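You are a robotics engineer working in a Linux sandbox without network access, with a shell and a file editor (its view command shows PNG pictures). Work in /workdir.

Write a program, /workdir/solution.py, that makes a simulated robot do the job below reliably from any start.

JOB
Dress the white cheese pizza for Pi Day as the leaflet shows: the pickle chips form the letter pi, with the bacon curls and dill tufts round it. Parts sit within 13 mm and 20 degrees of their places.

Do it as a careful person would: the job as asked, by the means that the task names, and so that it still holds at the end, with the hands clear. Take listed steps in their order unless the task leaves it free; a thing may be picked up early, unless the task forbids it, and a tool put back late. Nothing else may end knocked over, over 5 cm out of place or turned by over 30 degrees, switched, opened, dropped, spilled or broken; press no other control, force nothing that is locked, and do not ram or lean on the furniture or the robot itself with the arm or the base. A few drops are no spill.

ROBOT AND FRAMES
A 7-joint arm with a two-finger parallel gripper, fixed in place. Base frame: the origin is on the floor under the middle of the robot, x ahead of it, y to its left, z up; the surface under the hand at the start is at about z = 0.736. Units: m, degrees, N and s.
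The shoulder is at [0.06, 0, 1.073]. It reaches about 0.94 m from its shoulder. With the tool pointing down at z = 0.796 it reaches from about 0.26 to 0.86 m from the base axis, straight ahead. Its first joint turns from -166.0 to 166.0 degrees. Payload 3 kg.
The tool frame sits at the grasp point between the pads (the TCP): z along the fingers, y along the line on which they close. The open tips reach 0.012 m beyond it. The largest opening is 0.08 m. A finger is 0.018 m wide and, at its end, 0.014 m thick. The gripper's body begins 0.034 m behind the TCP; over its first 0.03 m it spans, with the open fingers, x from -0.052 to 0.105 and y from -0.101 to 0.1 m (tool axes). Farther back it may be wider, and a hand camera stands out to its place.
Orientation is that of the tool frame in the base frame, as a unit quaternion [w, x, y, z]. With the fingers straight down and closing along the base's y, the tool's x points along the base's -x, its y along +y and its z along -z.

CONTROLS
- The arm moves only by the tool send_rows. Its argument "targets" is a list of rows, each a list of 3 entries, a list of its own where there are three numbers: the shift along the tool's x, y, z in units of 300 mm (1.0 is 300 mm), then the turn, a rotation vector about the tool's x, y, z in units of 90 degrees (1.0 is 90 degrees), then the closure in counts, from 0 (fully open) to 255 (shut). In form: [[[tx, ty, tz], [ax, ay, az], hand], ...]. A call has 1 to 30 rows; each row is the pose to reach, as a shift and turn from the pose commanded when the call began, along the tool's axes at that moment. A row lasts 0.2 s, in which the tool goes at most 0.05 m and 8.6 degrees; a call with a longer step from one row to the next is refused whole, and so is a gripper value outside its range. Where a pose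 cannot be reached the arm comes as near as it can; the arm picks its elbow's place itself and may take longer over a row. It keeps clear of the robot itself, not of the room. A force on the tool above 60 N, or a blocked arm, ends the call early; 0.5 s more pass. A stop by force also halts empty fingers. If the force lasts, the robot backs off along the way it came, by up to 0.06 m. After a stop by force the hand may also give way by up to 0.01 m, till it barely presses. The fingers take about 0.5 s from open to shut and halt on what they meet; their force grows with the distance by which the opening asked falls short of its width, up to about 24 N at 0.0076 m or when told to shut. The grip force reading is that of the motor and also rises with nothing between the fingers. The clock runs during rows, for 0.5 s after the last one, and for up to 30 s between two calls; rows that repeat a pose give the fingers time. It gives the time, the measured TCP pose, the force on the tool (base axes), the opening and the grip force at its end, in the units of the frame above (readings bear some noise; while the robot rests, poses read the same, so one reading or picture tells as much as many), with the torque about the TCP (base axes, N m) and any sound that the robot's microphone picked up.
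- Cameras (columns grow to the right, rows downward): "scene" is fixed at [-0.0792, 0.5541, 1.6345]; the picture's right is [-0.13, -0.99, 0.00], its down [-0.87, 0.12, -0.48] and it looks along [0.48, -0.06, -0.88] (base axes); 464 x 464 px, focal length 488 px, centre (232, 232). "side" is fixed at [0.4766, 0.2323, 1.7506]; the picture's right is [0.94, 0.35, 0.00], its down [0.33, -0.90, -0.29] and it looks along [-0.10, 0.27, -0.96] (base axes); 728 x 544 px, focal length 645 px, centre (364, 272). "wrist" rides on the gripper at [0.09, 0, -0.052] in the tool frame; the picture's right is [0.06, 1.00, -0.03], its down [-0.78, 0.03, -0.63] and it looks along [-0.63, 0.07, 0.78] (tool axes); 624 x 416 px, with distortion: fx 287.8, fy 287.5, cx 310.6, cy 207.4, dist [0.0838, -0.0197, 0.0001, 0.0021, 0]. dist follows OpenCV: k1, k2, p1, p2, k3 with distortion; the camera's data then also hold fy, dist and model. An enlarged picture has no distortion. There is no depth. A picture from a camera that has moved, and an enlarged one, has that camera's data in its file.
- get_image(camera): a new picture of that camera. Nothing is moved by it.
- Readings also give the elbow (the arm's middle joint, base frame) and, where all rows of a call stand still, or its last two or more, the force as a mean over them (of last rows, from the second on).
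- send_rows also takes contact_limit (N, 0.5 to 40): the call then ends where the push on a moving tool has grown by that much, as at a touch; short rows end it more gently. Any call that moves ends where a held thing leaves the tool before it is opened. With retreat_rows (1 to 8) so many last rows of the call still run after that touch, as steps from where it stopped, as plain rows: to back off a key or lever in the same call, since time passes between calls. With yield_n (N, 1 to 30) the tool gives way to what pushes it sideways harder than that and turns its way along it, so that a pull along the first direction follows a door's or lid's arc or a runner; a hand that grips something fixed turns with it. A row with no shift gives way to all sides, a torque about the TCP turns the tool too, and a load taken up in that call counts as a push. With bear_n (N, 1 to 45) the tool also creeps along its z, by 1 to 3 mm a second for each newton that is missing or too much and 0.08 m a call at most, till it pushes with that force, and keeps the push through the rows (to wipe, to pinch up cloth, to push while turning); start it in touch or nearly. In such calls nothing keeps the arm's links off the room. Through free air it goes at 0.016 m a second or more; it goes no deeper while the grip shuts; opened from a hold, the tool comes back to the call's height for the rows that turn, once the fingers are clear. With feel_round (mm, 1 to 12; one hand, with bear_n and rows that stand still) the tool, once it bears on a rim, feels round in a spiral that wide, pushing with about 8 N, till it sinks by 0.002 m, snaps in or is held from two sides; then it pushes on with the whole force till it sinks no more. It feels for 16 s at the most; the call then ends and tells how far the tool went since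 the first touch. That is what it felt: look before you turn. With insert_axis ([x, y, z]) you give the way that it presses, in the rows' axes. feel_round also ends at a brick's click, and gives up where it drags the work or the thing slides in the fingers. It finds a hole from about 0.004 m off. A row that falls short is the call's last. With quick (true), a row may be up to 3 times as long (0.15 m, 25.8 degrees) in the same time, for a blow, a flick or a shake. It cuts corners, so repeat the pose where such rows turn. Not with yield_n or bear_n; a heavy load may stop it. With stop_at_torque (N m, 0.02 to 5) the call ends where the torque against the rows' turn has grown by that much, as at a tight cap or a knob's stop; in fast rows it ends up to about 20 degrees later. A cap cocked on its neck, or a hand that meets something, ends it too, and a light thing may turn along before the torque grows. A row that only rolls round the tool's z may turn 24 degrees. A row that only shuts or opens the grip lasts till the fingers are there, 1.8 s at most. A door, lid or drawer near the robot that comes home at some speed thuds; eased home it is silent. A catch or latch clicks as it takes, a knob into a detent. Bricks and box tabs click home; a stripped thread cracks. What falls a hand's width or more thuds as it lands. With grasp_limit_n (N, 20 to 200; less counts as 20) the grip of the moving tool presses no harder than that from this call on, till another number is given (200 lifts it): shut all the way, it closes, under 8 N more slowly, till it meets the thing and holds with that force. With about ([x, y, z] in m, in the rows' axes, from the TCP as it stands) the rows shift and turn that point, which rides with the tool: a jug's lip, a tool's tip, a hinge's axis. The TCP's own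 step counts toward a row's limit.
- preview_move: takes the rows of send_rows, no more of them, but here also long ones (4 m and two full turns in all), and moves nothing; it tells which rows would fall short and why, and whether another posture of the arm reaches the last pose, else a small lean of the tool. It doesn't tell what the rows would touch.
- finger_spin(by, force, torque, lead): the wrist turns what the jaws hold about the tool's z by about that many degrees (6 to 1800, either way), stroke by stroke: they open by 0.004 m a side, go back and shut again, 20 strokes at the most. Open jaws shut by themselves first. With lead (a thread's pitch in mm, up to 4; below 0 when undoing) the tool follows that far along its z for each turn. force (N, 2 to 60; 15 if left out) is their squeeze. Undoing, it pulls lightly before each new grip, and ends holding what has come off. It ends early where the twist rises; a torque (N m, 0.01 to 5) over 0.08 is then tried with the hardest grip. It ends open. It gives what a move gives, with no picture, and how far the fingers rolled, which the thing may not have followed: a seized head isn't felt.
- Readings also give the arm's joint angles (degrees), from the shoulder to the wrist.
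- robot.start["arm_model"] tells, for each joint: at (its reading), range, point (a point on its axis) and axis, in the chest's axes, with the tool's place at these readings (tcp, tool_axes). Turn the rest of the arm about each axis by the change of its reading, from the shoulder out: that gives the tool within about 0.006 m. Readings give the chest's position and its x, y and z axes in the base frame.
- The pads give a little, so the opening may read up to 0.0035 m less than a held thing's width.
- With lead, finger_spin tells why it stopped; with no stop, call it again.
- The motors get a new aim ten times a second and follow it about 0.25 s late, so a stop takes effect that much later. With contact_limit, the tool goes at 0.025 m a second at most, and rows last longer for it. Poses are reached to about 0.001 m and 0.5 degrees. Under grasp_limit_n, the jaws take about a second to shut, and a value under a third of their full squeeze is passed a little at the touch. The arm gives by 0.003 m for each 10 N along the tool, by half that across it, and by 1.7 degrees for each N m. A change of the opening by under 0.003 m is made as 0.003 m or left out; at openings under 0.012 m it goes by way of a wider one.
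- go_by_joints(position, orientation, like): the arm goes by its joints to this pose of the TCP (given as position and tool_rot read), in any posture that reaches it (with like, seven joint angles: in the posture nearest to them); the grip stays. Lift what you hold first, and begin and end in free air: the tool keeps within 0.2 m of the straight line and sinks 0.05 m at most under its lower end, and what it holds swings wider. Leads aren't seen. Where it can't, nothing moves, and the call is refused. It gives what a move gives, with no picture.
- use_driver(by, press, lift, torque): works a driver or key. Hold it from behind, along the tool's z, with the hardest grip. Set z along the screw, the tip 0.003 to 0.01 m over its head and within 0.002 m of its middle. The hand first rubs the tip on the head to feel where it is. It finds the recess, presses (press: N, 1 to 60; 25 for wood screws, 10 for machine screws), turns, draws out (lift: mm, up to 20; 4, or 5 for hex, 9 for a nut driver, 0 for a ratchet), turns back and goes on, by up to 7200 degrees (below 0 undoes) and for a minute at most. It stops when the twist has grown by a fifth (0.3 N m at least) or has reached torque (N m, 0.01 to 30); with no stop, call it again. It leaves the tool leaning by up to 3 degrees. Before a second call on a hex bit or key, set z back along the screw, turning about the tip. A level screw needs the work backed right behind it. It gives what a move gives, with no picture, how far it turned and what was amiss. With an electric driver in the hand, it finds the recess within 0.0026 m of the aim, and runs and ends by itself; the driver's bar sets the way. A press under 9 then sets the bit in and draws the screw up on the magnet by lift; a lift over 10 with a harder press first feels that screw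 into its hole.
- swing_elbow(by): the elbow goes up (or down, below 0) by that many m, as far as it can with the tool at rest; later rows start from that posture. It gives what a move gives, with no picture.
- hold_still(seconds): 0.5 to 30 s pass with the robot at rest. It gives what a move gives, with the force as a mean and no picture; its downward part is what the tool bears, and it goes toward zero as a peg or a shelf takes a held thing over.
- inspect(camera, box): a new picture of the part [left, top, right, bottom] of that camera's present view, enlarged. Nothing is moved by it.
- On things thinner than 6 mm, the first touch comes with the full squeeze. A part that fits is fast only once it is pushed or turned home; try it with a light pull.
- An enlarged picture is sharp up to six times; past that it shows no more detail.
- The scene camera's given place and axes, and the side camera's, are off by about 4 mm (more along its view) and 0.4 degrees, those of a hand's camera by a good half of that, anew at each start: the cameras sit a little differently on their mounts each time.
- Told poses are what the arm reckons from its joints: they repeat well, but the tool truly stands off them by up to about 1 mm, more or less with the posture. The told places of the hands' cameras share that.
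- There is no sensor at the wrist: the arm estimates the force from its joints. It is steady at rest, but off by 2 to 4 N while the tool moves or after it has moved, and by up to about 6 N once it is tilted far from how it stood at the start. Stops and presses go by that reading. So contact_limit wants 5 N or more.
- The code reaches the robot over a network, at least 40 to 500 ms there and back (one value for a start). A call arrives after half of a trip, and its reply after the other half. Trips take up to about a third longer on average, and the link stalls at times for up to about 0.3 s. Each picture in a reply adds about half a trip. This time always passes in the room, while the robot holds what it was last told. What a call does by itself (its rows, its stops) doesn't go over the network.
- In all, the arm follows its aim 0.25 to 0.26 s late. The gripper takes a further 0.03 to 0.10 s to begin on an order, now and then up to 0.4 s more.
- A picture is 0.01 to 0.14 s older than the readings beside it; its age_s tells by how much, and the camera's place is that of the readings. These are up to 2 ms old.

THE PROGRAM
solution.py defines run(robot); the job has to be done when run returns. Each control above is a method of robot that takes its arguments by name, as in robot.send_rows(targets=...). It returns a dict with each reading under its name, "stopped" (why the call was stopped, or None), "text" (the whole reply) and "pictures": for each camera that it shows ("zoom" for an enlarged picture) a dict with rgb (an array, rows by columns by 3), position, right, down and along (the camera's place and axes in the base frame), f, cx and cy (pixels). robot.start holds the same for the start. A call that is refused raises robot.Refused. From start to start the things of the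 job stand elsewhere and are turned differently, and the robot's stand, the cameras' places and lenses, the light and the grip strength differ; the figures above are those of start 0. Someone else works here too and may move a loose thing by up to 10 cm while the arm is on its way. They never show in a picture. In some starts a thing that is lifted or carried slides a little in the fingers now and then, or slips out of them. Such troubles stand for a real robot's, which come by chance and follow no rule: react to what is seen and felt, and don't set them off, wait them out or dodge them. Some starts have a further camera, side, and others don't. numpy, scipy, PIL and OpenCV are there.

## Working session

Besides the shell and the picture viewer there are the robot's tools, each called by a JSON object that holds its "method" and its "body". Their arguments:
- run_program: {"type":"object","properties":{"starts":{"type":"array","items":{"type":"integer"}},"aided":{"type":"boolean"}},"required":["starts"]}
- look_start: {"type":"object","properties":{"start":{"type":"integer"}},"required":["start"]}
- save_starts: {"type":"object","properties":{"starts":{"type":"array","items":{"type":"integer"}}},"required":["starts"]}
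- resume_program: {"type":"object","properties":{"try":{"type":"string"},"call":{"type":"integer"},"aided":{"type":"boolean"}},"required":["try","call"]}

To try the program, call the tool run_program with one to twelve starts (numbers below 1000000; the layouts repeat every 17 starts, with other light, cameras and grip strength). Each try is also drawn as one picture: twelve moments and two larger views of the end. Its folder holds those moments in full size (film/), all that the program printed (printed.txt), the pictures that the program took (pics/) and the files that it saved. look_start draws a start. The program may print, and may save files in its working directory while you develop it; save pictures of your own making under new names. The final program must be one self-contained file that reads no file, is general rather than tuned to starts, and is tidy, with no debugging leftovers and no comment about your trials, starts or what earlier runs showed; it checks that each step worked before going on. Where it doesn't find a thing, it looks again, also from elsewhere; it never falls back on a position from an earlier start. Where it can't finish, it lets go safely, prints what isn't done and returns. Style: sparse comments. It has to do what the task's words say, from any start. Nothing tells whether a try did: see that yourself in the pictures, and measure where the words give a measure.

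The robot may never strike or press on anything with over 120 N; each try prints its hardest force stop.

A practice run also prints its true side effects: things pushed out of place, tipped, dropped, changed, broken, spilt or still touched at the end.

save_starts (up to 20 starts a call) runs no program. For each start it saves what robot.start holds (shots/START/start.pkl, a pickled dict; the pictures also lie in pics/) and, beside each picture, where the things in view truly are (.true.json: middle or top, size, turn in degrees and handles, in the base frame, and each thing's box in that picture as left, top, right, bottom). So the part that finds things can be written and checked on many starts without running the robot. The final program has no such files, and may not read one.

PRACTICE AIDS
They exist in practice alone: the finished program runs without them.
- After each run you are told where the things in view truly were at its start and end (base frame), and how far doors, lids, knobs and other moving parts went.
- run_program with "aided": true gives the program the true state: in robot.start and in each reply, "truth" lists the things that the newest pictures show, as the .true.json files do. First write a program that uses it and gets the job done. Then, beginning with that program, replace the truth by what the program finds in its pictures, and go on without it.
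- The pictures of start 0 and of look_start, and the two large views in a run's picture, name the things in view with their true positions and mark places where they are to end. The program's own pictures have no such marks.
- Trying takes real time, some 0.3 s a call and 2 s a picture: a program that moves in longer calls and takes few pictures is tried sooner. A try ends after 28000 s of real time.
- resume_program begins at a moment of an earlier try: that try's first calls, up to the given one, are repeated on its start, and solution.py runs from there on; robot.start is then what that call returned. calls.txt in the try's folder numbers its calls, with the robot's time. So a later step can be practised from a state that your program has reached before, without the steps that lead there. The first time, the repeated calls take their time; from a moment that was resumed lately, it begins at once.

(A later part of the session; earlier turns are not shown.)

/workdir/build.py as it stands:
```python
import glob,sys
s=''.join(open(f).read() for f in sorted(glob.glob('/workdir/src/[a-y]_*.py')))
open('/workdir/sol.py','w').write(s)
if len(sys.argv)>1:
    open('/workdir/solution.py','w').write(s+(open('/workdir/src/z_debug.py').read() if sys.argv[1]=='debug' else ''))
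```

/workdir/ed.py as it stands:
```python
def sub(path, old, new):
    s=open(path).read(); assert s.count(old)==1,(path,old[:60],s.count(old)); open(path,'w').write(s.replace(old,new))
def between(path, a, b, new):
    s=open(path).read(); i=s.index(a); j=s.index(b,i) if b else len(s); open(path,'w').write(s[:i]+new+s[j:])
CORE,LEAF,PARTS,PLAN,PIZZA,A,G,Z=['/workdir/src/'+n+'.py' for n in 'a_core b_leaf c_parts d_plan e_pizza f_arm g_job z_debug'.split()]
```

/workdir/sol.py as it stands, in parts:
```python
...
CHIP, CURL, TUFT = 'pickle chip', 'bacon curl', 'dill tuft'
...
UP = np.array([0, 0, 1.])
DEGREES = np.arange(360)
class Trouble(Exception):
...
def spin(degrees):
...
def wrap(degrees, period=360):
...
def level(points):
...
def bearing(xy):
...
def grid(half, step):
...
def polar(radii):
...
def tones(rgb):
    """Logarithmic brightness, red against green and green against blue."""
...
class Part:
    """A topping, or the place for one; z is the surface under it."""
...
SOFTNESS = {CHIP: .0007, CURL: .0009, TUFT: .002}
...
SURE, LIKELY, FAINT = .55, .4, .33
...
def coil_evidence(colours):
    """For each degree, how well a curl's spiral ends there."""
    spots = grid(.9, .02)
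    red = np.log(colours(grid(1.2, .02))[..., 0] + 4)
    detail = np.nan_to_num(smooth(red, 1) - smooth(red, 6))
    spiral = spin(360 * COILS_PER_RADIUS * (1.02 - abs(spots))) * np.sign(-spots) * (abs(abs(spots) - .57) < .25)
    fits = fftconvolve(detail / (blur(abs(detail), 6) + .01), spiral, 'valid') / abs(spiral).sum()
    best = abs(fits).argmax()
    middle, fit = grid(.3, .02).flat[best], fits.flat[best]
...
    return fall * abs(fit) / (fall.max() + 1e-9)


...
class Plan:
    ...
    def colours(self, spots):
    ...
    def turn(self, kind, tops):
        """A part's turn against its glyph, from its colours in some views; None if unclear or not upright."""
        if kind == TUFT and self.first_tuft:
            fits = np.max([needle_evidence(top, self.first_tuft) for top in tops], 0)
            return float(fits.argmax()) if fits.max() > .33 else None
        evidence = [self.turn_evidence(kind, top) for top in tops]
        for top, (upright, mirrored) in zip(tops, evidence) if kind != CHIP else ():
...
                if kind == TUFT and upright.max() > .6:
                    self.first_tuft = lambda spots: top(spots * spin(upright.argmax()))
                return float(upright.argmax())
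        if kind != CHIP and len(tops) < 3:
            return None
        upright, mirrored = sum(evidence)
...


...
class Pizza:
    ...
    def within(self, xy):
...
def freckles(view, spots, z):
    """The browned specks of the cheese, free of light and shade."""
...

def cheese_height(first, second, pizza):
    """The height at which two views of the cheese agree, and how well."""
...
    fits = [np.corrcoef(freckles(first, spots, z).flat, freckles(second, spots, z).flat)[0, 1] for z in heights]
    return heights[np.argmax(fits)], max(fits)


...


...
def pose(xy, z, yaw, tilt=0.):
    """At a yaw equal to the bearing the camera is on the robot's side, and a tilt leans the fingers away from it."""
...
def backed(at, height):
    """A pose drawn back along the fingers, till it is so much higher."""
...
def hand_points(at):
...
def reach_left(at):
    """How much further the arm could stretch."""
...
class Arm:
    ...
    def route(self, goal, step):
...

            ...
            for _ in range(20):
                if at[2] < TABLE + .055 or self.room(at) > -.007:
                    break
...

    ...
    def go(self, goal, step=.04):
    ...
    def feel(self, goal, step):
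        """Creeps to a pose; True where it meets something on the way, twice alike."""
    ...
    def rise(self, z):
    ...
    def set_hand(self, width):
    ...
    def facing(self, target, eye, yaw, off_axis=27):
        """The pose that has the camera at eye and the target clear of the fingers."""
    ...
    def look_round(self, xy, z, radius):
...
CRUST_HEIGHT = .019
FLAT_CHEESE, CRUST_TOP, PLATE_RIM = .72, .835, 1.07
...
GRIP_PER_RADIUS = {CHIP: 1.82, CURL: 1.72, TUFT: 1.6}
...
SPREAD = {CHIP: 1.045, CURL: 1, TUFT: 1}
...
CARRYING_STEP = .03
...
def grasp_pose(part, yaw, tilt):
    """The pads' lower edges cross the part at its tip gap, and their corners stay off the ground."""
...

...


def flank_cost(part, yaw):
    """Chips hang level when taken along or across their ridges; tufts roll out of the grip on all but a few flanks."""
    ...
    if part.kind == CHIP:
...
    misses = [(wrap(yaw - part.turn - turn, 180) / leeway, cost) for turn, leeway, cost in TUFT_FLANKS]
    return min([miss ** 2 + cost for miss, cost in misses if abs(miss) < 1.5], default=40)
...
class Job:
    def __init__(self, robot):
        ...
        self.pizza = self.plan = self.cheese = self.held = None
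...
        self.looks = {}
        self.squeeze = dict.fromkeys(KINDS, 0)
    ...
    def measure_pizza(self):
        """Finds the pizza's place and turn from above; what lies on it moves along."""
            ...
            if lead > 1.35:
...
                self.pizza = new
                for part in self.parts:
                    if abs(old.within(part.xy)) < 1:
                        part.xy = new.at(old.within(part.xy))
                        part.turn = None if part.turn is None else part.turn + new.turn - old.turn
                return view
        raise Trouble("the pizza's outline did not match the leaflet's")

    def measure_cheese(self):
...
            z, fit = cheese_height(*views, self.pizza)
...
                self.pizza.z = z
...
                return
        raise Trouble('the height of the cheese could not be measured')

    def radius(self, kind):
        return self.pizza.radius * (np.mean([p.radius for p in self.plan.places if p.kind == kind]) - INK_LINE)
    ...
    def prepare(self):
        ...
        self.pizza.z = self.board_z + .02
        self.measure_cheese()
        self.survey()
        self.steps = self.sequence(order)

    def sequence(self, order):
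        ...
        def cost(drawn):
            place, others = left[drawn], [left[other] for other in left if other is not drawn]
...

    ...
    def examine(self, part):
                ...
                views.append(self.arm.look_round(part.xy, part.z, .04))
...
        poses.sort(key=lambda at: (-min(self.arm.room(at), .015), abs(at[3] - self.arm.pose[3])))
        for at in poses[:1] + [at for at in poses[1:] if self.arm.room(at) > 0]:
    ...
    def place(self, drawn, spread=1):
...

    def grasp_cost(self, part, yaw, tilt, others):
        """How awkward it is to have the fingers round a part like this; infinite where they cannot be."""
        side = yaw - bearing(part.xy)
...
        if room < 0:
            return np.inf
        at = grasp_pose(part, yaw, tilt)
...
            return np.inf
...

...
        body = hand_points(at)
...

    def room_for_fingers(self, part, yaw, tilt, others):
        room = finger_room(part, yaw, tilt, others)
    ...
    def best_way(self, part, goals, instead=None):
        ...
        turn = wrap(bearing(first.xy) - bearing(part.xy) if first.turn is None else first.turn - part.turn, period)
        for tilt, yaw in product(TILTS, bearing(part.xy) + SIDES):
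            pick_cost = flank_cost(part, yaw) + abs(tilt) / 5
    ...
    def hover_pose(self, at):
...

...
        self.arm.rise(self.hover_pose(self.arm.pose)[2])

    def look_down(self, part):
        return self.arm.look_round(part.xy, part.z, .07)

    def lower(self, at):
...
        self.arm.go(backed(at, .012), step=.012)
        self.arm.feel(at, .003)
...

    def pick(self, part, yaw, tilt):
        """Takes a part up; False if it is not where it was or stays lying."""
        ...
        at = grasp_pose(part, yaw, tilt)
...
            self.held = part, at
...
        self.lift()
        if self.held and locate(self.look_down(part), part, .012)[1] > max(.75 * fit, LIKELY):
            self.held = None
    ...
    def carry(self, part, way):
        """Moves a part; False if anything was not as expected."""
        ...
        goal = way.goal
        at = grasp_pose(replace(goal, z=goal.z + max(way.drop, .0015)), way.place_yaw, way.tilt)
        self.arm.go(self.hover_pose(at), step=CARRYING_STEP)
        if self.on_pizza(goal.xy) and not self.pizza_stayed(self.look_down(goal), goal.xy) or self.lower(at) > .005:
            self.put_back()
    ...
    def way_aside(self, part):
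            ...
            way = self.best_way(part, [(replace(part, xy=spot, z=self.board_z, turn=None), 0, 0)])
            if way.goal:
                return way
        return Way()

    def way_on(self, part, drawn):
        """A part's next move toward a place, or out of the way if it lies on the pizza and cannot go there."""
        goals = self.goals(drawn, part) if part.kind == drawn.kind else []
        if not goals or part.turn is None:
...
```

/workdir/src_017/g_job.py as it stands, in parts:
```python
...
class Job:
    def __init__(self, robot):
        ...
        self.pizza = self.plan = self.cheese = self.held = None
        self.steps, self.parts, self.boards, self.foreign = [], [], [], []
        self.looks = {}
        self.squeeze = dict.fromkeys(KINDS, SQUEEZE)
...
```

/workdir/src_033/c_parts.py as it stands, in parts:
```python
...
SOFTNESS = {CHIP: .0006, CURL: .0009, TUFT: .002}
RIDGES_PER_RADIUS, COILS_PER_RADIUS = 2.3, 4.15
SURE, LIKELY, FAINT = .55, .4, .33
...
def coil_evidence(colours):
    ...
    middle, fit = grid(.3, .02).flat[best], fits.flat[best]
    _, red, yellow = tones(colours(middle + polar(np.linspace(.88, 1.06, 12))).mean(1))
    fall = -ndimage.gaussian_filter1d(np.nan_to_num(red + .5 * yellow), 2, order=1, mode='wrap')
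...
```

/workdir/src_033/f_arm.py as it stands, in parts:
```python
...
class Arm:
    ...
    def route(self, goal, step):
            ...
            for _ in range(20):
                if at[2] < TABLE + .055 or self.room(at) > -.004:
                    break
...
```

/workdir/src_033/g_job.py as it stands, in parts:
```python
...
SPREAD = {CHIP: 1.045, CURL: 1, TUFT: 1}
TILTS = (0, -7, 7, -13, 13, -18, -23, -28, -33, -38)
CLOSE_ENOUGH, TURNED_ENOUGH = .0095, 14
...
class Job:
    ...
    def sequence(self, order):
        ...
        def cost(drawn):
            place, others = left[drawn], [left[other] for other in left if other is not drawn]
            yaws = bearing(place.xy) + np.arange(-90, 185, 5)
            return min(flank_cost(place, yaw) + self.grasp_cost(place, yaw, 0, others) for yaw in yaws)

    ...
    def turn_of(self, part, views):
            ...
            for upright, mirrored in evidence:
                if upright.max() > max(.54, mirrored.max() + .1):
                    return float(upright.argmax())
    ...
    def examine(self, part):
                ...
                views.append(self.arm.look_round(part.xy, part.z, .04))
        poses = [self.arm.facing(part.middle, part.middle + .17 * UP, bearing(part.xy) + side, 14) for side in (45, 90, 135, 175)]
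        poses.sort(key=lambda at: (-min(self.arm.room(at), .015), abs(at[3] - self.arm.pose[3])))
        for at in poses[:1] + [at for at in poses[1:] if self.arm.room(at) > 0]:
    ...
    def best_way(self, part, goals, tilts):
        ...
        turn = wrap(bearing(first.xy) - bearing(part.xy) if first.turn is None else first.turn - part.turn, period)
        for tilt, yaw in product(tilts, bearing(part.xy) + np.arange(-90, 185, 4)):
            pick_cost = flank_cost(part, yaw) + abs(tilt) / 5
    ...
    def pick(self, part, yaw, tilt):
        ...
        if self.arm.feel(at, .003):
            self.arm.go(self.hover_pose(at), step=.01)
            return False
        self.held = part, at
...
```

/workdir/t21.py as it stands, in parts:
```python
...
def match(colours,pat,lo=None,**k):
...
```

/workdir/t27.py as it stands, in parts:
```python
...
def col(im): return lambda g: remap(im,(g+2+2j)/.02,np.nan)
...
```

```bash
cd /workdir && python - <<'EOF'
from ed import *
between(PARTS,"    _, red, yellow = tones(colours(middle + polar(np.linspace(.88","    return fall * abs(fit)",'''    outer, inner = (ndimage.gaussian_filter1d(np.nan_to_num(tones(colours(middle + polar(radii)).mean(1))), span, order=1, mode='wrap')
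                    for radii, span in ((np.linspace(.88, 1.06, 12), 2), (np.linspace(.17, .3, 8), 6)))
    fall = -(outer[1] + .5 * outer[2]) * np.roll(np.hypot(inner[0], inner[1]), COIL_ENDS_APART)
    fall *= np.maximum((np.sign(fit) * spin(-DEGREES)).real, 0) ** 8
''')
sub(PARTS,"RIDGES_PER_RADIUS, COILS_PER_RADIUS = 2.3, 4.15","RIDGES_PER_RADIUS, COILS_PER_RADIUS, COIL_ENDS_APART = 2.3, 4.15, 108")
sub(PLAN,"if upright.max() > max(.54, mirrored.max() + .1):","if upright.max() > max(.56 if kind == TUFT else .46, mirrored.max() + .1):")

between(PIZZA,"def cheese_height(",None,'''def cheese_height(first, second, pizza):
    """The height at which two views of the cheese agree, and how well."""
    spots = pizza.xy + grid(.04, .0007)
    heights = pizza.z + np.arange(-.01, .01, .0003)
    fits = [np.corrcoef(freckles(first, spots, z).flat, freckles(second, spots, z).flat)[0, 1] for z in heights]
    return heights[np.argmax(fits)], max(fits)


def cheese_shift(first, second, pizza):
    """How far on the cheese lies in the second view; nothing where the views do not match."""
    fit = cv2.matchTemplate(freckles(second, pizza.xy + grid(.056, .0005), pizza.z),
                            freckles(first, pizza.xy + grid(.05, .0005), pizza.z), cv2.TM_CCORR_NORMED)
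    return grid(.006, .0005).flat[fit.argmax()] * (fit.max() > .3)
''')
between(G,"    def measure_cheese(","    def radius(",'''    def measure_cheese(self):
        """Finds the cheese's height from close by, and how far the view from high up misplaces it."""
        for side in (90, 135, 45):
            views, yaw = [], bearing(self.pizza.xy) + side
            for aside in (-.055, .055):
                self.arm.go(pose(self.pizza.xy + complex(.045, aside) * spin(yaw), self.pizza.z + .09, yaw))
                views.append(self.arm.look_round(self.pizza.xy, self.pizza.z, .075))
            z, fit = cheese_height(*views, self.pizza)
            if fit > .4:
                self.pizza.z = z
                top = self.measure_pizza()
                self.misplacement = np.mean([cheese_shift(top, view, self.pizza) for view in views])
                self.pizza.xy += self.misplacement
                return
        raise Trouble('the height of the cheese could not be measured')

''')
sub(G,"""        self.measure_cheese()
        self.measure_pizza()
""","""        self.measure_cheese()
""")
sub(G,"""                self.pizza = new
""","""                new.xy += self.misplacement
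                self.pizza = new
""")
sub(G,"""        self.steps, self.parts, self.boards, self.foreign = [], [], [], []
""","""        self.misplacement = 0
        self.steps, self.parts, self.boards, self.foreign, self.failures = [], [], [], [], []
""")
sub(G,"""        return 4 * min(1, (wrap(yaw - part.turn, 90) / 15) ** 2) + .3 * spin(yaw - part.turn).real ** 2
""","""        askew = abs(wrap(yaw - part.turn, 90))
        return min((askew / 7) ** 2, 3 + ((45 - askew) / 7) ** 2) + .3 * spin(yaw - part.turn).real ** 2
""")
sub(G,"""def flank_cost(""",'''def grip_width(part, yaw):
    """A chip needs a firmer grip where it is taken askew to its ridges."""
    askew = part.kind == CHIP and (part.turn is None or abs(wrap(yaw - part.turn, 90)) > 12)
    return part.radius * (1.62 if askew else GRIP_PER_RADIUS[part.kind])


def flank_cost(''')
sub(G,"self.arm.set_hand(part.radius * GRIP_PER_RADIUS[part.kind] - self.squeeze[part.kind])","self.arm.set_hand(grip_width(part, yaw) - self.squeeze[part.kind])")
sub(G,"TILTS = (0, -7, 7, -13, 13, -18, -23, -28, -33, -38)","SIDES = np.arange(-90, 205, 4)\nTILTS = (0, -7, 7, -13, 13, -18, 18, -23, -28, -33, -38)")
between(G,"    def grasp_cost(","    def room_for_fingers(",'''    def grasp_cost(self, part, yaw, tilt, others):
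        """How awkward it is to have the fingers round a part like this; infinite where they cannot be."""
        side = yaw - bearing(part.xy)
        room = self.room_for_fingers(part, yaw, tilt, others) if SIDES[0] - 2 < side < SIDES[-1] + 2 else -1
        if room < 0:
            return np.inf
        at = grasp_pose(part, yaw, tilt)
        headroom, strain = self.headroom(at, others), max(-self.arm.room(at), 0)
        if headroom < 0 or strain > .007:
            return np.inf
        failures = sum(abs(xy - part.xy) < .01 and abs(other - yaw) < 6 for xy, other in self.failures)
        wrist = ((side - 45) / 200) ** 2 + max(side - 182, 0) / 4
        return max(1 - room / .009, 0) ** 2 * 12 + max(1 - headroom / .008, 0) + 1000 * strain + wrist + 2 * failures

    def headroom(self, at, others):
        """The gap under the gripper's body."""
        body = hand_points(at)
        ground = np.where(abs(self.pizza.within(level(body))) < PLATE_RIM, self.pizza.z + CRUST_HEIGHT, self.board_z + .004)
        tops = [other.z + other.height + .001 for other in others if abs(other.xy - level(body[body[:, 2].argmin()])) < .09]
        return (body[:, 2] - np.maximum(ground, max(tops, default=0))).min()

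''')
sub(G,"bearing(part.xy) + np.arange(-90, 185, 4)","bearing(part.xy) + SIDES")
sub(G,"""            yaws = bearing(place.xy) + np.arange(-90, 185, 5)
            return min(flank_cost(place, yaw) + self.grasp_cost(place, yaw, 0, others) for yaw in yaws)""",
"""            return min(flank_cost(place, yaw) + self.grasp_cost(place, yaw, 0, others) for yaw in bearing(place.xy) + SIDES)""")
between(G,"    def lower(","    def pick(",'''    def lower(self, at):
        """Sinks to a pose, the last bit by feel; tells how far above it something was in the way."""
        self.arm.go(backed(at, .012), step=.012)
        self.arm.feel(at, .003)
        return self.arm.pose[2] - at[2]

''')
sub(G,"        if self.lower(at):\n","        if self.lower(at) < .003:\n")
sub(G,"or not self.lower(at):","or self.lower(at) > .005:")
sub(G,"z=goal.z + way.drop + .0015)","z=goal.z + max(way.drop, .0015))")
sub(G,"""        self.arm.rise(self.hover_pose(self.arm.pose)[2])
""","""        self.lift()
""")
sub(G,"""        part.turn = None
        self.arm.go(self.hover_pose(at), step=CARRYING_STEP)""","""        part.turn = None
        self.lift()
        self.arm.go(self.hover_pose(at), step=CARRYING_STEP)""")
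sub(G,"        self.arm.go(self.hover_pose(at), step=.01)\n","        self.lift()\n")
sub(G,"    def look_down(","""    def lift(self):
        self.arm.rise(self.hover_pose(self.arm.pose)[2])

    def look_down(""")
sub(G,"""            if way.goal:
                return self.carry(part, way)
""","""            if way.goal:
                self.failures += [(part.xy, way.pick_yaw), (way.goal.xy, way.place_yaw)]
                carried = self.carry(part, way)
                if carried:
                    del self.failures[-2:]
                return carried
""")
sub(G,"""        poses = [self.arm.facing(part.middle, part.middle + .17 * UP, bearing(part.xy) + side, 14) for side in (45, 90, 135, 175)]
""","""        poses = [self.arm.facing(part.middle, part.middle + .17 * UP, bearing(part.xy) + side, off_axis)
                 for side, off_axis in ((45, 14), (90, 14), (135, 14), (175, 14), (165, 32))]
""")
sub(A,"self.room(at) > -.004:","self.room(at) > -.007:")
EOF
sed -i "s/        m=re.match(r'\\\\s+(\\\\w+) .\*-> False',l)/        m=re.match(r'\\\\s+lower .*-> (\\\\S+)',l)\n        if m:\n            if abs(float(m[1]))>.0012: out[-1]+=f' short{float(m[1])*1e3:.0f}'\n            continue\n&/" tr.py; grep -n -A3 "lower .\*" tr.py | head; python build.py debug; cat > t29.py <<'EOF'
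from t27 import *
R=np.array([(lambda e,m:(wrap(e.argmax()-y-108),e.max(),m.max()))(coil_evidence(col(im)),coil_evidence(lambda s:col(im)(s.conj()))) for r,i,im,y in S])
print(abs(R[:,0]).max(),R[:,1].min(),(R[:,1]-R[:,2]).min())
for d,t,s in ((.864,-28,183),(.875,-33,183),(.88,-38,190),(.853,-23,195)):
    p=Part(TUFT,.06+d+0j,.75,.012); at=grasp_pose(p,s,t); print(d,reach_left(at),reach_left(backed(at,.06)))
EOF
python t29.py
```

```text
22:        m=re.match(r'\s+lower .*-> (\S+)',l)
23-        if m:
24-            if abs(float(m[1]))>.0012: out[-1]+=f' short{float(m[1])*1e3:.0f}'
25-            continue
4.0 0.49417892461537366 0.1805663040319732
0.864 0.004371204080215851 0.04775014456326365
0.875 0.0010347779762488463 0.05249871024351971
0.88 0.0009554472727044683 0.06042925694926182
0.853 0.003351990588232767 0.03799584721444593
```

{"method": "run_program", "body": {"starts": [43,48,10,47,9,19], "aided": true}}

```text
start 43: the program ran to its end; ended at 734 s after 407 calls; force stops 0; side effects: none; picture: runs/042_start43/film.png
truly, at the start (base frame, m): pickle chip middle [0.283, 0.511, 0.751], turned -41.0 degrees; pickle chip middle [0.243, 0.55, 0.751], turned -89.0 degrees; pickle chip middle [0.207, 0.588, 0.751], turned 151.0 degrees; pickle chip middle [0.173, 0.628, 0.751], turned -142.0 degrees; pickle chip middle [0.323, 0.55, 0.751], turned 96.0 degrees; pickle chip middle [0.285, 0.586, 0.751], turned -49.0 degrees; pickle chip middle [0.247, 0.625, 0.751], turned -27.0 degrees; pickle chip middle [0.212, 0.668, 0.751], turned 156.0 degrees; pickle chip middle [0.363, 0.586, 0.751], turned -145.0 degrees; pickle chip middle [0.327, 0.625, 0.751], turned 140.0 degrees; pickle chip middle [0.287, 0.663, 0.751],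 turned -46.0 degrees; pickle chip middle [0.25, 0.703, 0.751], turned -110.0 degrees; pickle chip middle [0.402, 0.622, 0.751], turned -173.0 degrees; bacon curl middle [0.751, 0.191, 0.753], turned 19.0 degrees; bacon curl middle [0.778, 0.285, 0.753], turned 137.0 degrees; bacon curl middle [0.773, 0.324, 0.753], turned -8.0 degrees
truly, at the end (base frame, m): pickle chip middle [0.634, 0.505, 0.77], turned -107.0 degrees; pickle chip middle [0.649, 0.48, 0.77], turned -108.0 degrees; pickle chip middle [0.519, 0.4, 0.77], turned 70.0 degrees; pickle chip middle [0.584, 0.469, 0.77], turned -108.0 degrees; pickle chip middle [0.537, 0.428, 0.77], turned 73.0 degrees; pickle chip middle [0.56, 0.484, 0.77], turned -108.0 degrees; pickle chip middle [0.635, 0.449, 0.77], turned -109.0 degrees; pickle chip middle [0.593, 0.407, 0.77], turned -109.0 degrees; pickle chip middle [0.62, 0.396, 0.77], turned -109.0 degrees; pickle chip middle [0.63, 0.424, 0.77], turned 72.0 degrees; pickle chip middle [0.613, 0.367, 0.77], turned -108.0 degrees; pickle chip middle [0.565, 0.418, 0.77], turned -107.0 degrees; pickle chip middle [0.611, 0.458, 0.77], turned -108.0 degrees; bacon curl middle [0.552, 0.369, 0.772], turned -110.0 degrees; bacon curl middle [0.665, 0.411, 0.772], turned -109.0 degrees; bacon curl middle [0.581, 0.509, 0.772], turned -107.0 degrees
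The pizza is dressed.

start 48: the program ran to its end; ended at 888 s after 498 calls; force stops 0; side effects: none; picture: runs/042_start48/film.png
truly, at the start (base frame, m): pickle chip middle [0.257, 0.559, 0.746], turned -33.0 degrees; pickle chip middle [0.209, 0.594, 0.746], turned -81.0 degrees; pickle chip middle [0.165, 0.629, 0.746], turned 159.0 degrees; pickle chip middle [0.124, 0.665, 0.746], turned -134.0 degrees; pickle chip middle [0.293, 0.606, 0.746], turned 105.0 degrees; pickle chip middle [0.248, 0.639, 0.746], turned -41.0 degrees; pickle chip middle [0.202, 0.674, 0.746], turned -19.0 degrees; pickle chip middle [0.158, 0.713, 0.746], turned 165.0 degrees; pickle chip middle [0.33, 0.65, 0.746], turned -137.0 degrees; pickle chip middle [0.286, 0.685, 0.746], turned 148.0 degrees; pickle chip middle [0.238, 0.719, 0.746], turned -37.0 degrees; pickle chip middle [0.193, 0.756, 0.746], turned -102.0 degrees; pickle chip middle [0.365, 0.694, 0.746], turned -165.0 degrees; bacon curl middle [0.679, 0.333, 0.747], turned 24.0 degrees; bacon curl middle [0.714, 0.401, 0.747], turned 95.0 degrees; bacon curl middle [0.799, 0.419, 0.747], turned 108.0 degrees
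truly, at the end (base frame, m): pickle chip middle [0.459, 0.597, 0.765], turned -51.0 degrees; pickle chip middle [0.492, 0.597, 0.765], turned -50.0 degrees; pickle chip middle [0.482, 0.443, 0.765], turned 126.0 degrees; pickle chip middle [0.46, 0.537, 0.765], turned 128.0 degrees; pickle chip middle [0.47, 0.474, 0.765], turned 130.0 degrees; pickle chip middle [0.507, 0.571, 0.765], turned -53.0 degrees; pickle chip middle [0.432, 0.523, 0.765], turned -50.0 degrees; pickle chip middle [0.561, 0.498, 0.765], turned 126.0 degrees; pickle chip middle [0.542, 0.525, 0.765], turned 129.0 degrees; pickle chip middle [0.525, 0.55, 0.765], turned 130.0 degrees; pickle chip middle [0.484, 0.552, 0.765], turned -51.0 degrees; pickle chip middle [0.496, 0.492, 0.765], turned -50.0 degrees; pickle chip middle [0.516, 0.51, 0.765], turned 128.0 degrees; bacon curl middle [0.526, 0.454, 0.767], turned -51.0 degrees; bacon curl middle [0.552, 0.569, 0.767], turned -52.0 degrees; bacon curl middle [0.421, 0.556, 0.767], turned -52.0 degrees
The pizza is dressed.

start 10: the program ran to its end; ended at 1677 s after 967 calls; force stops 0; side effects: none; picture: runs/042_start10/film.png
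truly, at the start (base frame, m): pickle chip middle [0.339, 0.561, 0.754], turned -55.0 degrees; pickle chip middle [0.309, 0.608, 0.754], turned -103.0 degrees; pickle chip middle [0.282, 0.655, 0.754], turned 137.0 degrees; pickle chip middle [0.259, 0.702, 0.754], turned -156.0 degrees; pickle chip middle [0.387, 0.589, 0.754], turned 83.0 degrees; pickle chip middle [0.359, 0.634, 0.754], turned -63.0 degrees; pickle chip middle [0.331, 0.682, 0.754], turned -41.0 degrees; pickle chip middle [0.306, 0.732, 0.754], turned 143.0 degrees; pickle chip middle [0.436, 0.616, 0.754], turned -159.0 degrees; pickle chip middle [0.409, 0.662, 0.754], turned 126.0 degrees; pickle chip middle [0.379, 0.709, 0.754], turned -59.0 degrees; pickle chip middle [0.353, 0.757, 0.754], turned -124.0 degrees; pickle chip middle [0.482, 0.641, 0.754], turned 173.0 degrees; bacon curl middle [0.757, 0.202, 0.757], turned -110.0 degrees; bacon curl middle [0.8, 0.239, 0.757], turned -158.0 degrees; bacon curl middle [0.851, 0.315, 0.757], turned -118.0 degrees
truly, at the end (base frame, m): pickle chip middle [0.584, 0.502, 0.776], turned -98.0 degrees; pickle chip middle [0.608, 0.475, 0.776], turned -101.0 degrees; pickle chip middle [0.492, 0.396, 0.776], turned 83.0 degrees; pickle chip middle [0.583, 0.347, 0.776], turned -99.0 degrees; pickle chip middle [0.476, 0.368, 0.776], turned 81.0 degrees; pickle chip middle [0.599, 0.448, 0.776], turned -99.0 degrees; pickle chip middle [0.594, 0.413, 0.776], turned -98.0 degrees; pickle chip middle [0.505, 0.468, 0.776], turned 82.0 degrees; pickle chip middle [0.588, 0.38, 0.776], turned -98.0 degrees; pickle chip middle [0.557, 0.389, 0.776], turned 82.0 degrees; pickle chip middle [0.535, 0.454, 0.776], turned -99.0 degrees; pickle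 chip middle [0.525, 0.394, 0.776], turned -98.0 degrees; pickle chip middle [0.568, 0.447, 0.776], turned -98.0 degrees; bacon curl middle [0.511, 0.339, 0.778], turned -99.0 degrees; bacon curl middle [0.633, 0.404, 0.778], turned -101.0 degrees; bacon curl middle [0.524, 0.498, 0.778], turned -99.0 degrees
Stopped, as some parts could not be put right. Not done: 1 x pickle chip, 1 x dill tuft.

start 47: the program ran to its end; ended at 560 s after 396 calls; force stops 0; side effects: none; picture: runs/042_start47/film.png
truly, at the start (base frame, m): pickle chip middle [0.293, 0.513, 0.747], turned -50.0 degrees; pickle chip middle [0.259, 0.558, 0.747], turned -98.0 degrees; pickle chip middle [0.229, 0.603, 0.747], turned 142.0 degrees; pickle chip middle [0.201, 0.648, 0.747], turned -151.0 degrees; pickle chip middle [0.339, 0.546, 0.747], turned 87.0 degrees; pickle chip middle [0.307, 0.589, 0.747], turned -58.0 degrees; pickle chip middle [0.275, 0.634, 0.747], turned -36.0 degrees; pickle chip middle [0.246, 0.682, 0.747], turned 147.0 degrees; pickle chip middle [0.385, 0.576, 0.747], turned -154.0 degrees; pickle chip middle [0.355, 0.621, 0.747], turned 131.0 degrees; pickle chip middle [0.321, 0.665, 0.747], turned -55.0 degrees; pickle chip middle [0.29, 0.711, 0.747], turned -119.0 degrees; pickle chip middle [0.43, 0.606, 0.747], turned 178.0 degrees; bacon curl middle [0.64, 0.197, 0.75], turned 118.0 degrees; bacon curl middle [0.695, 0.235, 0.75], turned -31.0 degrees; bacon curl middle [0.728, 0.28, 0.75], turned -136.0 degrees
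truly, at the end (base frame, m): pickle chip middle [0.479, 0.497, 0.769], turned -34.0 degrees; pickle chip middle [0.51, 0.504, 0.769], turned -31.0 degrees; pickle chip middle [0.535, 0.363, 0.769], turned 145.0 degrees; pickle chip middle [0.591, 0.447, 0.769], turned 145.0 degrees; pickle chip middle [0.554, 0.337, 0.769], turned 142.0 degrees; pickle chip middle [0.537, 0.485, 0.769], turned -34.0 degrees; pickle chip middle [0.566, 0.465, 0.769], turned -35.0 degrees; pickle chip middle [0.571, 0.421, 0.769], turned 146.0 degrees; pickle chip middle [0.618, 0.427, 0.769], turned 146.0 degrees; pickle chip middle [0.55, 0.394, 0.769], turned 147.0 degrees; pickle chip middle [0.475, 0.407, 0.769], turned -34.0 degrees; pickle chip middle [0.521, 0.455, 0.769], turned 147.0 degrees; pickle chip middle [0.5, 0.429, 0.769], turned 145.0 degrees; bacon curl middle [0.593, 0.362, 0.772], turned -35.0 degrees; bacon curl middle [0.456, 0.44, 0.772], turned -36.0 degrees; bacon curl middle [0.587, 0.5, 0.772], turned -37.0 degrees
The pizza is dressed.

start 9: the program ran to its end; ended at 641 s after 407 calls; force stops 0; side effects: none; picture: runs/042_start9/film.png
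truly, at the start (base frame, m): pickle chip middle [0.283, 0.511, 0.751], turned -41.0 degrees; pickle chip middle [0.243, 0.55, 0.751], turned -89.0 degrees; pickle chip middle [0.207, 0.588, 0.751], turned 151.0 degrees; pickle chip middle [0.173, 0.628, 0.751], turned -142.0 degrees; pickle chip middle [0.323, 0.55, 0.751], turned 96.0 degrees; pickle chip middle [0.285, 0.586, 0.751], turned -49.0 degrees; pickle chip middle [0.247, 0.625, 0.751], turned -27.0 degrees; pickle chip middle [0.211, 0.668, 0.751], turned 156.0 degrees; pickle chip middle [0.363, 0.587, 0.751], turned -145.0 degrees; pickle chip middle [0.327, 0.625, 0.751], turned 140.0 degrees; pickle chip middle [0.287, 0.663, 0.751], turned -46.0 degrees; pickle chip middle [0.25, 0.703, 0.751], turned -110.0 degrees; pickle chip middle [0.402, 0.622, 0.751], turned -173.0 degrees; bacon curl middle [0.751, 0.191, 0.753], turned 19.0 degrees; bacon curl middle [0.778, 0.285, 0.753], turned 137.0 degrees; bacon curl middle [0.773, 0.324, 0.753], turned -8.0 degrees
truly, at the end (base frame, m): pickle chip middle [0.634, 0.505, 0.77], turned -108.0 degrees; pickle chip middle [0.65, 0.479, 0.77], turned -107.0 degrees; pickle chip middle [0.52, 0.4, 0.77], turned 69.0 degrees; pickle chip middle [0.584, 0.47, 0.77], turned -107.0 degrees; pickle chip middle [0.538, 0.423, 0.77], turned 71.0 degrees; pickle chip middle [0.559, 0.485, 0.77], turned -108.0 degrees; pickle chip middle [0.64, 0.451, 0.77], turned -108.0 degrees; pickle chip middle [0.594, 0.408, 0.77], turned -108.0 degrees; pickle chip middle [0.621, 0.395, 0.77], turned -108.0 degrees; pickle chip middle [0.63, 0.423, 0.77], turned 72.0 degrees; pickle chip middle [0.611, 0.458, 0.77], turned -107.0 degrees; pickle chip middle [0.567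, 0.417, 0.77], turned -111.0 degrees; pickle chip middle [0.613, 0.368, 0.77], turned -108.0 degrees; bacon curl middle [0.551, 0.368, 0.772], turned -115.0 degrees; bacon curl middle [0.665, 0.41, 0.772], turned -109.0 degrees; bacon curl middle [0.582, 0.509, 0.772], turned -108.0 degrees
The pizza is dressed.

start 19: the program ran to its end; ended at 708 s after 405 calls; force stops 0; side effects: none; picture: runs/042_start19/film.png
truly, at the start (base frame, m): pickle chip middle [0.275, 0.597, 0.752], turned -28.0 degrees; pickle chip middle [0.228, 0.625, 0.752], turned -76.0 degrees; pickle chip middle [0.184, 0.654, 0.752], turned 164.0 degrees; pickle chip middle [0.143, 0.685, 0.752], turned -129.0 degrees; pickle chip middle [0.304, 0.643, 0.752], turned 109.0 degrees; pickle chip middle [0.26, 0.67, 0.752], turned -36.0 degrees; pickle chip middle [0.215, 0.699, 0.752], turned -14.0 degrees; pickle chip middle [0.172, 0.732, 0.752], turned 169.0 degrees; pickle chip middle [0.335, 0.687, 0.752], turned -132.0 degrees; pickle chip middle [0.292, 0.716, 0.752], turned 153.0 degrees; pickle chip middle [0.245, 0.743, 0.752], turned -33.0 degrees; pickle chip middle [0.201, 0.774, 0.752], turned -97.0 degrees; pickle chip middle [0.364, 0.73, 0.752], turned -160.0 degrees; bacon curl middle [0.674, 0.342, 0.755], turned -110.0 degrees; bacon curl middle [0.702, 0.384, 0.755], turned 114.0 degrees; bacon curl middle [0.782, 0.416, 0.755], turned -116.0 degrees
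truly, at the end (base frame, m): pickle chip middle [0.402, 0.51, 0.772], turned -3.0 degrees; pickle chip middle [0.426, 0.536, 0.772], turned 178.0 degrees; pickle chip middle [0.54, 0.421, 0.772], turned 174.0 degrees; pickle chip middle [0.547, 0.525, 0.772], turned 177.0 degrees; pickle chip middle [0.511, 0.434, 0.772], turned 178.0 degrees; pickle chip middle [0.485, 0.528, 0.772], turned -3.0 degrees; pickle chip middle [0.517, 0.527, 0.772], turned -3.0 degrees; pickle chip middle [0.441, 0.438, 0.772], turned 177.0 degrees; pickle chip middle [0.455, 0.531, 0.772], turned 176.0 degrees; pickle chip middle [0.451, 0.468, 0.772], turned 177.0 degrees; pickle chip middle [0.508, 0.465, 0.772], turned -3.0 degrees; pickle chip middle [0.511, 0.495, 0.772], turned 179.0 degrees; pickle chip middle [0.455, 0.499, 0.772], turned 176.0 degrees; bacon curl middle [0.559, 0.456, 0.775], turned -5.0 degrees; bacon curl middle [0.41, 0.456, 0.775], turned -5.0 degrees; bacon curl middle [0.491, 0.566, 0.775], turned -4.0 degrees
The pizza is dressed.
```

```bash
cd /workdir && python ev.py 042; python t24.py 042 | cut -c1-48; python tr.py 042_start10 | grep -v "^examine  <curl" | sed -n '14,42p' | cut -c1-170; python tr.py 042_start48 | grep "NO\|LEFT\|c[0-9][0-9]\.\|TOUCH.*V\|C tuft\|short" | grep -v find_pizza | cut -c1-150
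```

```text
042_start10 carries 30 reviews 17 left 0 | chip 4.9mm 3deg T0 | curl 2.8mm 1deg T0 | tuft 12.2mm 3deg T0 | arts could not be put right. Not done: 1 x pickle chip, 1 x dill tuft.
042_start19 carries 20 reviews 3 left 0 | chip 5.1mm 3deg T0 | curl 3.0mm 1deg T0 | tuft 5.1mm 2deg T0 | The pizza is dressed.
042_start43 carries 20 reviews 3 left 0 | chip 5.7mm 2deg T0 | curl 5.3mm 2deg T0 | tuft 5.7mm 3deg T0 | The pizza is dressed.
042_start47 carries 19 reviews 3 left 0 | chip 5.7mm 4deg T0 | curl 1.7mm 2deg T0 | tuft 6.8mm 2deg T0 | The pizza is dressed.
042_start48 carries 23 reviews 5 left 0 | chip 7.0mm 3deg T0 | curl 5.4mm 1deg T0 | tuft 9.0mm 9deg T0 | The pizza is dressed.
042_start9 carries 20 reviews 3 left 0 | chip 4.8mm 2deg T0 | curl 3.9mm 6deg T0 | tuft 4.9mm 2deg T0 | The pizza is dressed.
start10 board -0.1 cheese -0.6 true rise 21 R 15
start19 board -0.3 cheese -0.7 true rise 20 R 14
start43 board -0.5 cheese -1.4 true rise 19 R 13
start47 board 0.3 cheese -0.3 true rise 22 R 155
start48 board -0.3 cheese -0.6 true rise 19 R 13
start9 board 0.0 cheese -0.3 true rise 19 R 138 
C chip .379,.709 t120 > .533,.454 c0.7 y208>168 @386s V67:.84/0 #208set_hand:LEFT V68:.09/10 V70:.69/1
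examine  <chip .354,.756 tNone> @414s V73:.90/3
C chip .353,.759 t55 > .335,.562 c6.2 y55>50 tilt7 @425s V74:.76/1 V75:.14/8 V76:.77/1
C chip .335,.563 t50 > .523,.394 c0.5 y142>172 @452s V77:.83/0 f3.1 V78:.18/11 V80:.63/1
review  @477s measure_pizza V82 <pizza 0.5476,0.4194 z0.7704 R0.1540 t260.0> survey parts [13, 3, 3] unknown 6 boards 2 #262stand_back:
C curl .758,.202 t249 > .510,.340 c0.7 y82>93 @508s V90:.84/0 f5.1 V91:.07/11 V93:.86/1
C curl .802,.238 t203 > .632,.404 c0.4 y92>149 @535s V95:.79/2 f5.3 V96:.08/8 V98:.77/1
C curl .851,.315 t242 > .733,.217 c8.4 y184>180 tilt-23 @562s V100:.84/1 f6.7 V101:.07/10 V102:.85/2
C curl .733,.215 t238 > .523,.498 c0.1 y60>82 @586s V103:.83/1 f6.8 V104:.09/3 V106:.76/1
review  @613s measure_pizza V108 <pizza 0.5483,0.4192 z0.7704 R0.1540 t260.0> survey parts [13, 3, 3] unknown 3 boards 2
examine  <tuft .791,.172 tNone> @646s V118:.88/2
C tuft .789,.173 t164 > .631,.452 c6.1 y31>127 drop5 @650s V119:.88/1 f6.1 V120:.18/12 V122:.69/8
examine  <tuft .625,.457 tNone> @676s V123:.82/9
examine  <tuft .840,.212 tNone> @679s V124:.88/3
C tuft .837,.213 t116 > .737,.215 c9.2 y161>164 tilt-7 @683s V125:.87/0 f5.6 V126:.07/12 V127:.88/0
examine  <tuft .736,.215 tNone> @706s V128:.89/0
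C tuft .736,.215 t119 > .618,.361 c4.2 y-16>125 drop5 @708s V129:.88/0 f4.0 V130:.14/12 V132:.81/0
examine  <tuft .618,.361 tNone> @738s V133:.86/0
examine  <tuft .888,.258 tNone> @740s V134:.89/3
C tuft .885,.260 t333 > .463,.436 c10.2 y200>127 tilt-28 drop5 @744s V135:.88/0 #403feel:TOUCH #405feel:TOUCH short3 f3.5 V136:.32/5 V138:.87/2
examine  <tuft .464,.437 tNone> @774s V139:.87/0
review  @776s measure_pizza V141 <pizza 0.5494,0.4207 z0.7704 R0.1540 t260.0> survey parts [13, 3, 3] unknown 0 boards 2
examine  <tuft .464,.437 t261> @814s V154:.88/0
examine  <tuft .619,.360 t261> @816s V155:.86/1
examine  <tuft .630,.452 t262> @820s V156:.79/5
review  @822s measure_pizza V158 <pizza 0.5492,0.4207 z0.7704 R0.1540 t260.0> survey parts [12, 3, 3] unknown 1 boards 2
examine  <tuft .619,.360 t261> @871s V177:.88/1
examine  <tuft .464,.437 t261> @874s V178:.88/0
examine  <tuft .630,.452 tNone> @877s V179:.78/5
examine  <chip .524,.548 tNone> @333s V62:.30/12 EXAMINE-NO CARRY-NO
C curl .680,.332 t23 > .526,.452 c2.3 y170>95 @507s V99:.84/2 f8.3 V100:.07/9 #292feel:TOUCH V102:.84/2
C curl .799,.420 t108 > .655,.361 c17.8 y164>165 tilt-33 @563s V109:.84/2 short2 f9.7 V110:.26/12 V111:.80/2
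C tuft .709,.306 t153 > .574,.535 c4.1 y15>170 drop4 @652s V128:.89/1 f9.4 V129:.13/6 V131:.84/2
C tuft .765,.337 t104 > .522,.595 c6.8 y152>-4 drop4 @686s V134:.88/1 f10.4 V135:.09/11 V137:.83/3
C tuft .824,.377 t322 > .433,.479 c8.3 y192>178 tilt-23 @721s V140:.89/1 short2 f6.8 V141:.07/12 V143:.87/6
C tuft .580,.545 t303 > .576,.533 c50.0 y12>18 @787s V159:.84/1 #443set_hand:LEFT V160:.01/11 V162:.81/8
C tuft .574,.525 t282 > .570,.533 c52.3 y32>59 drop4 @816s V164:.80/1 f7.7 V165:-0.06/11 V167:.82/4
```

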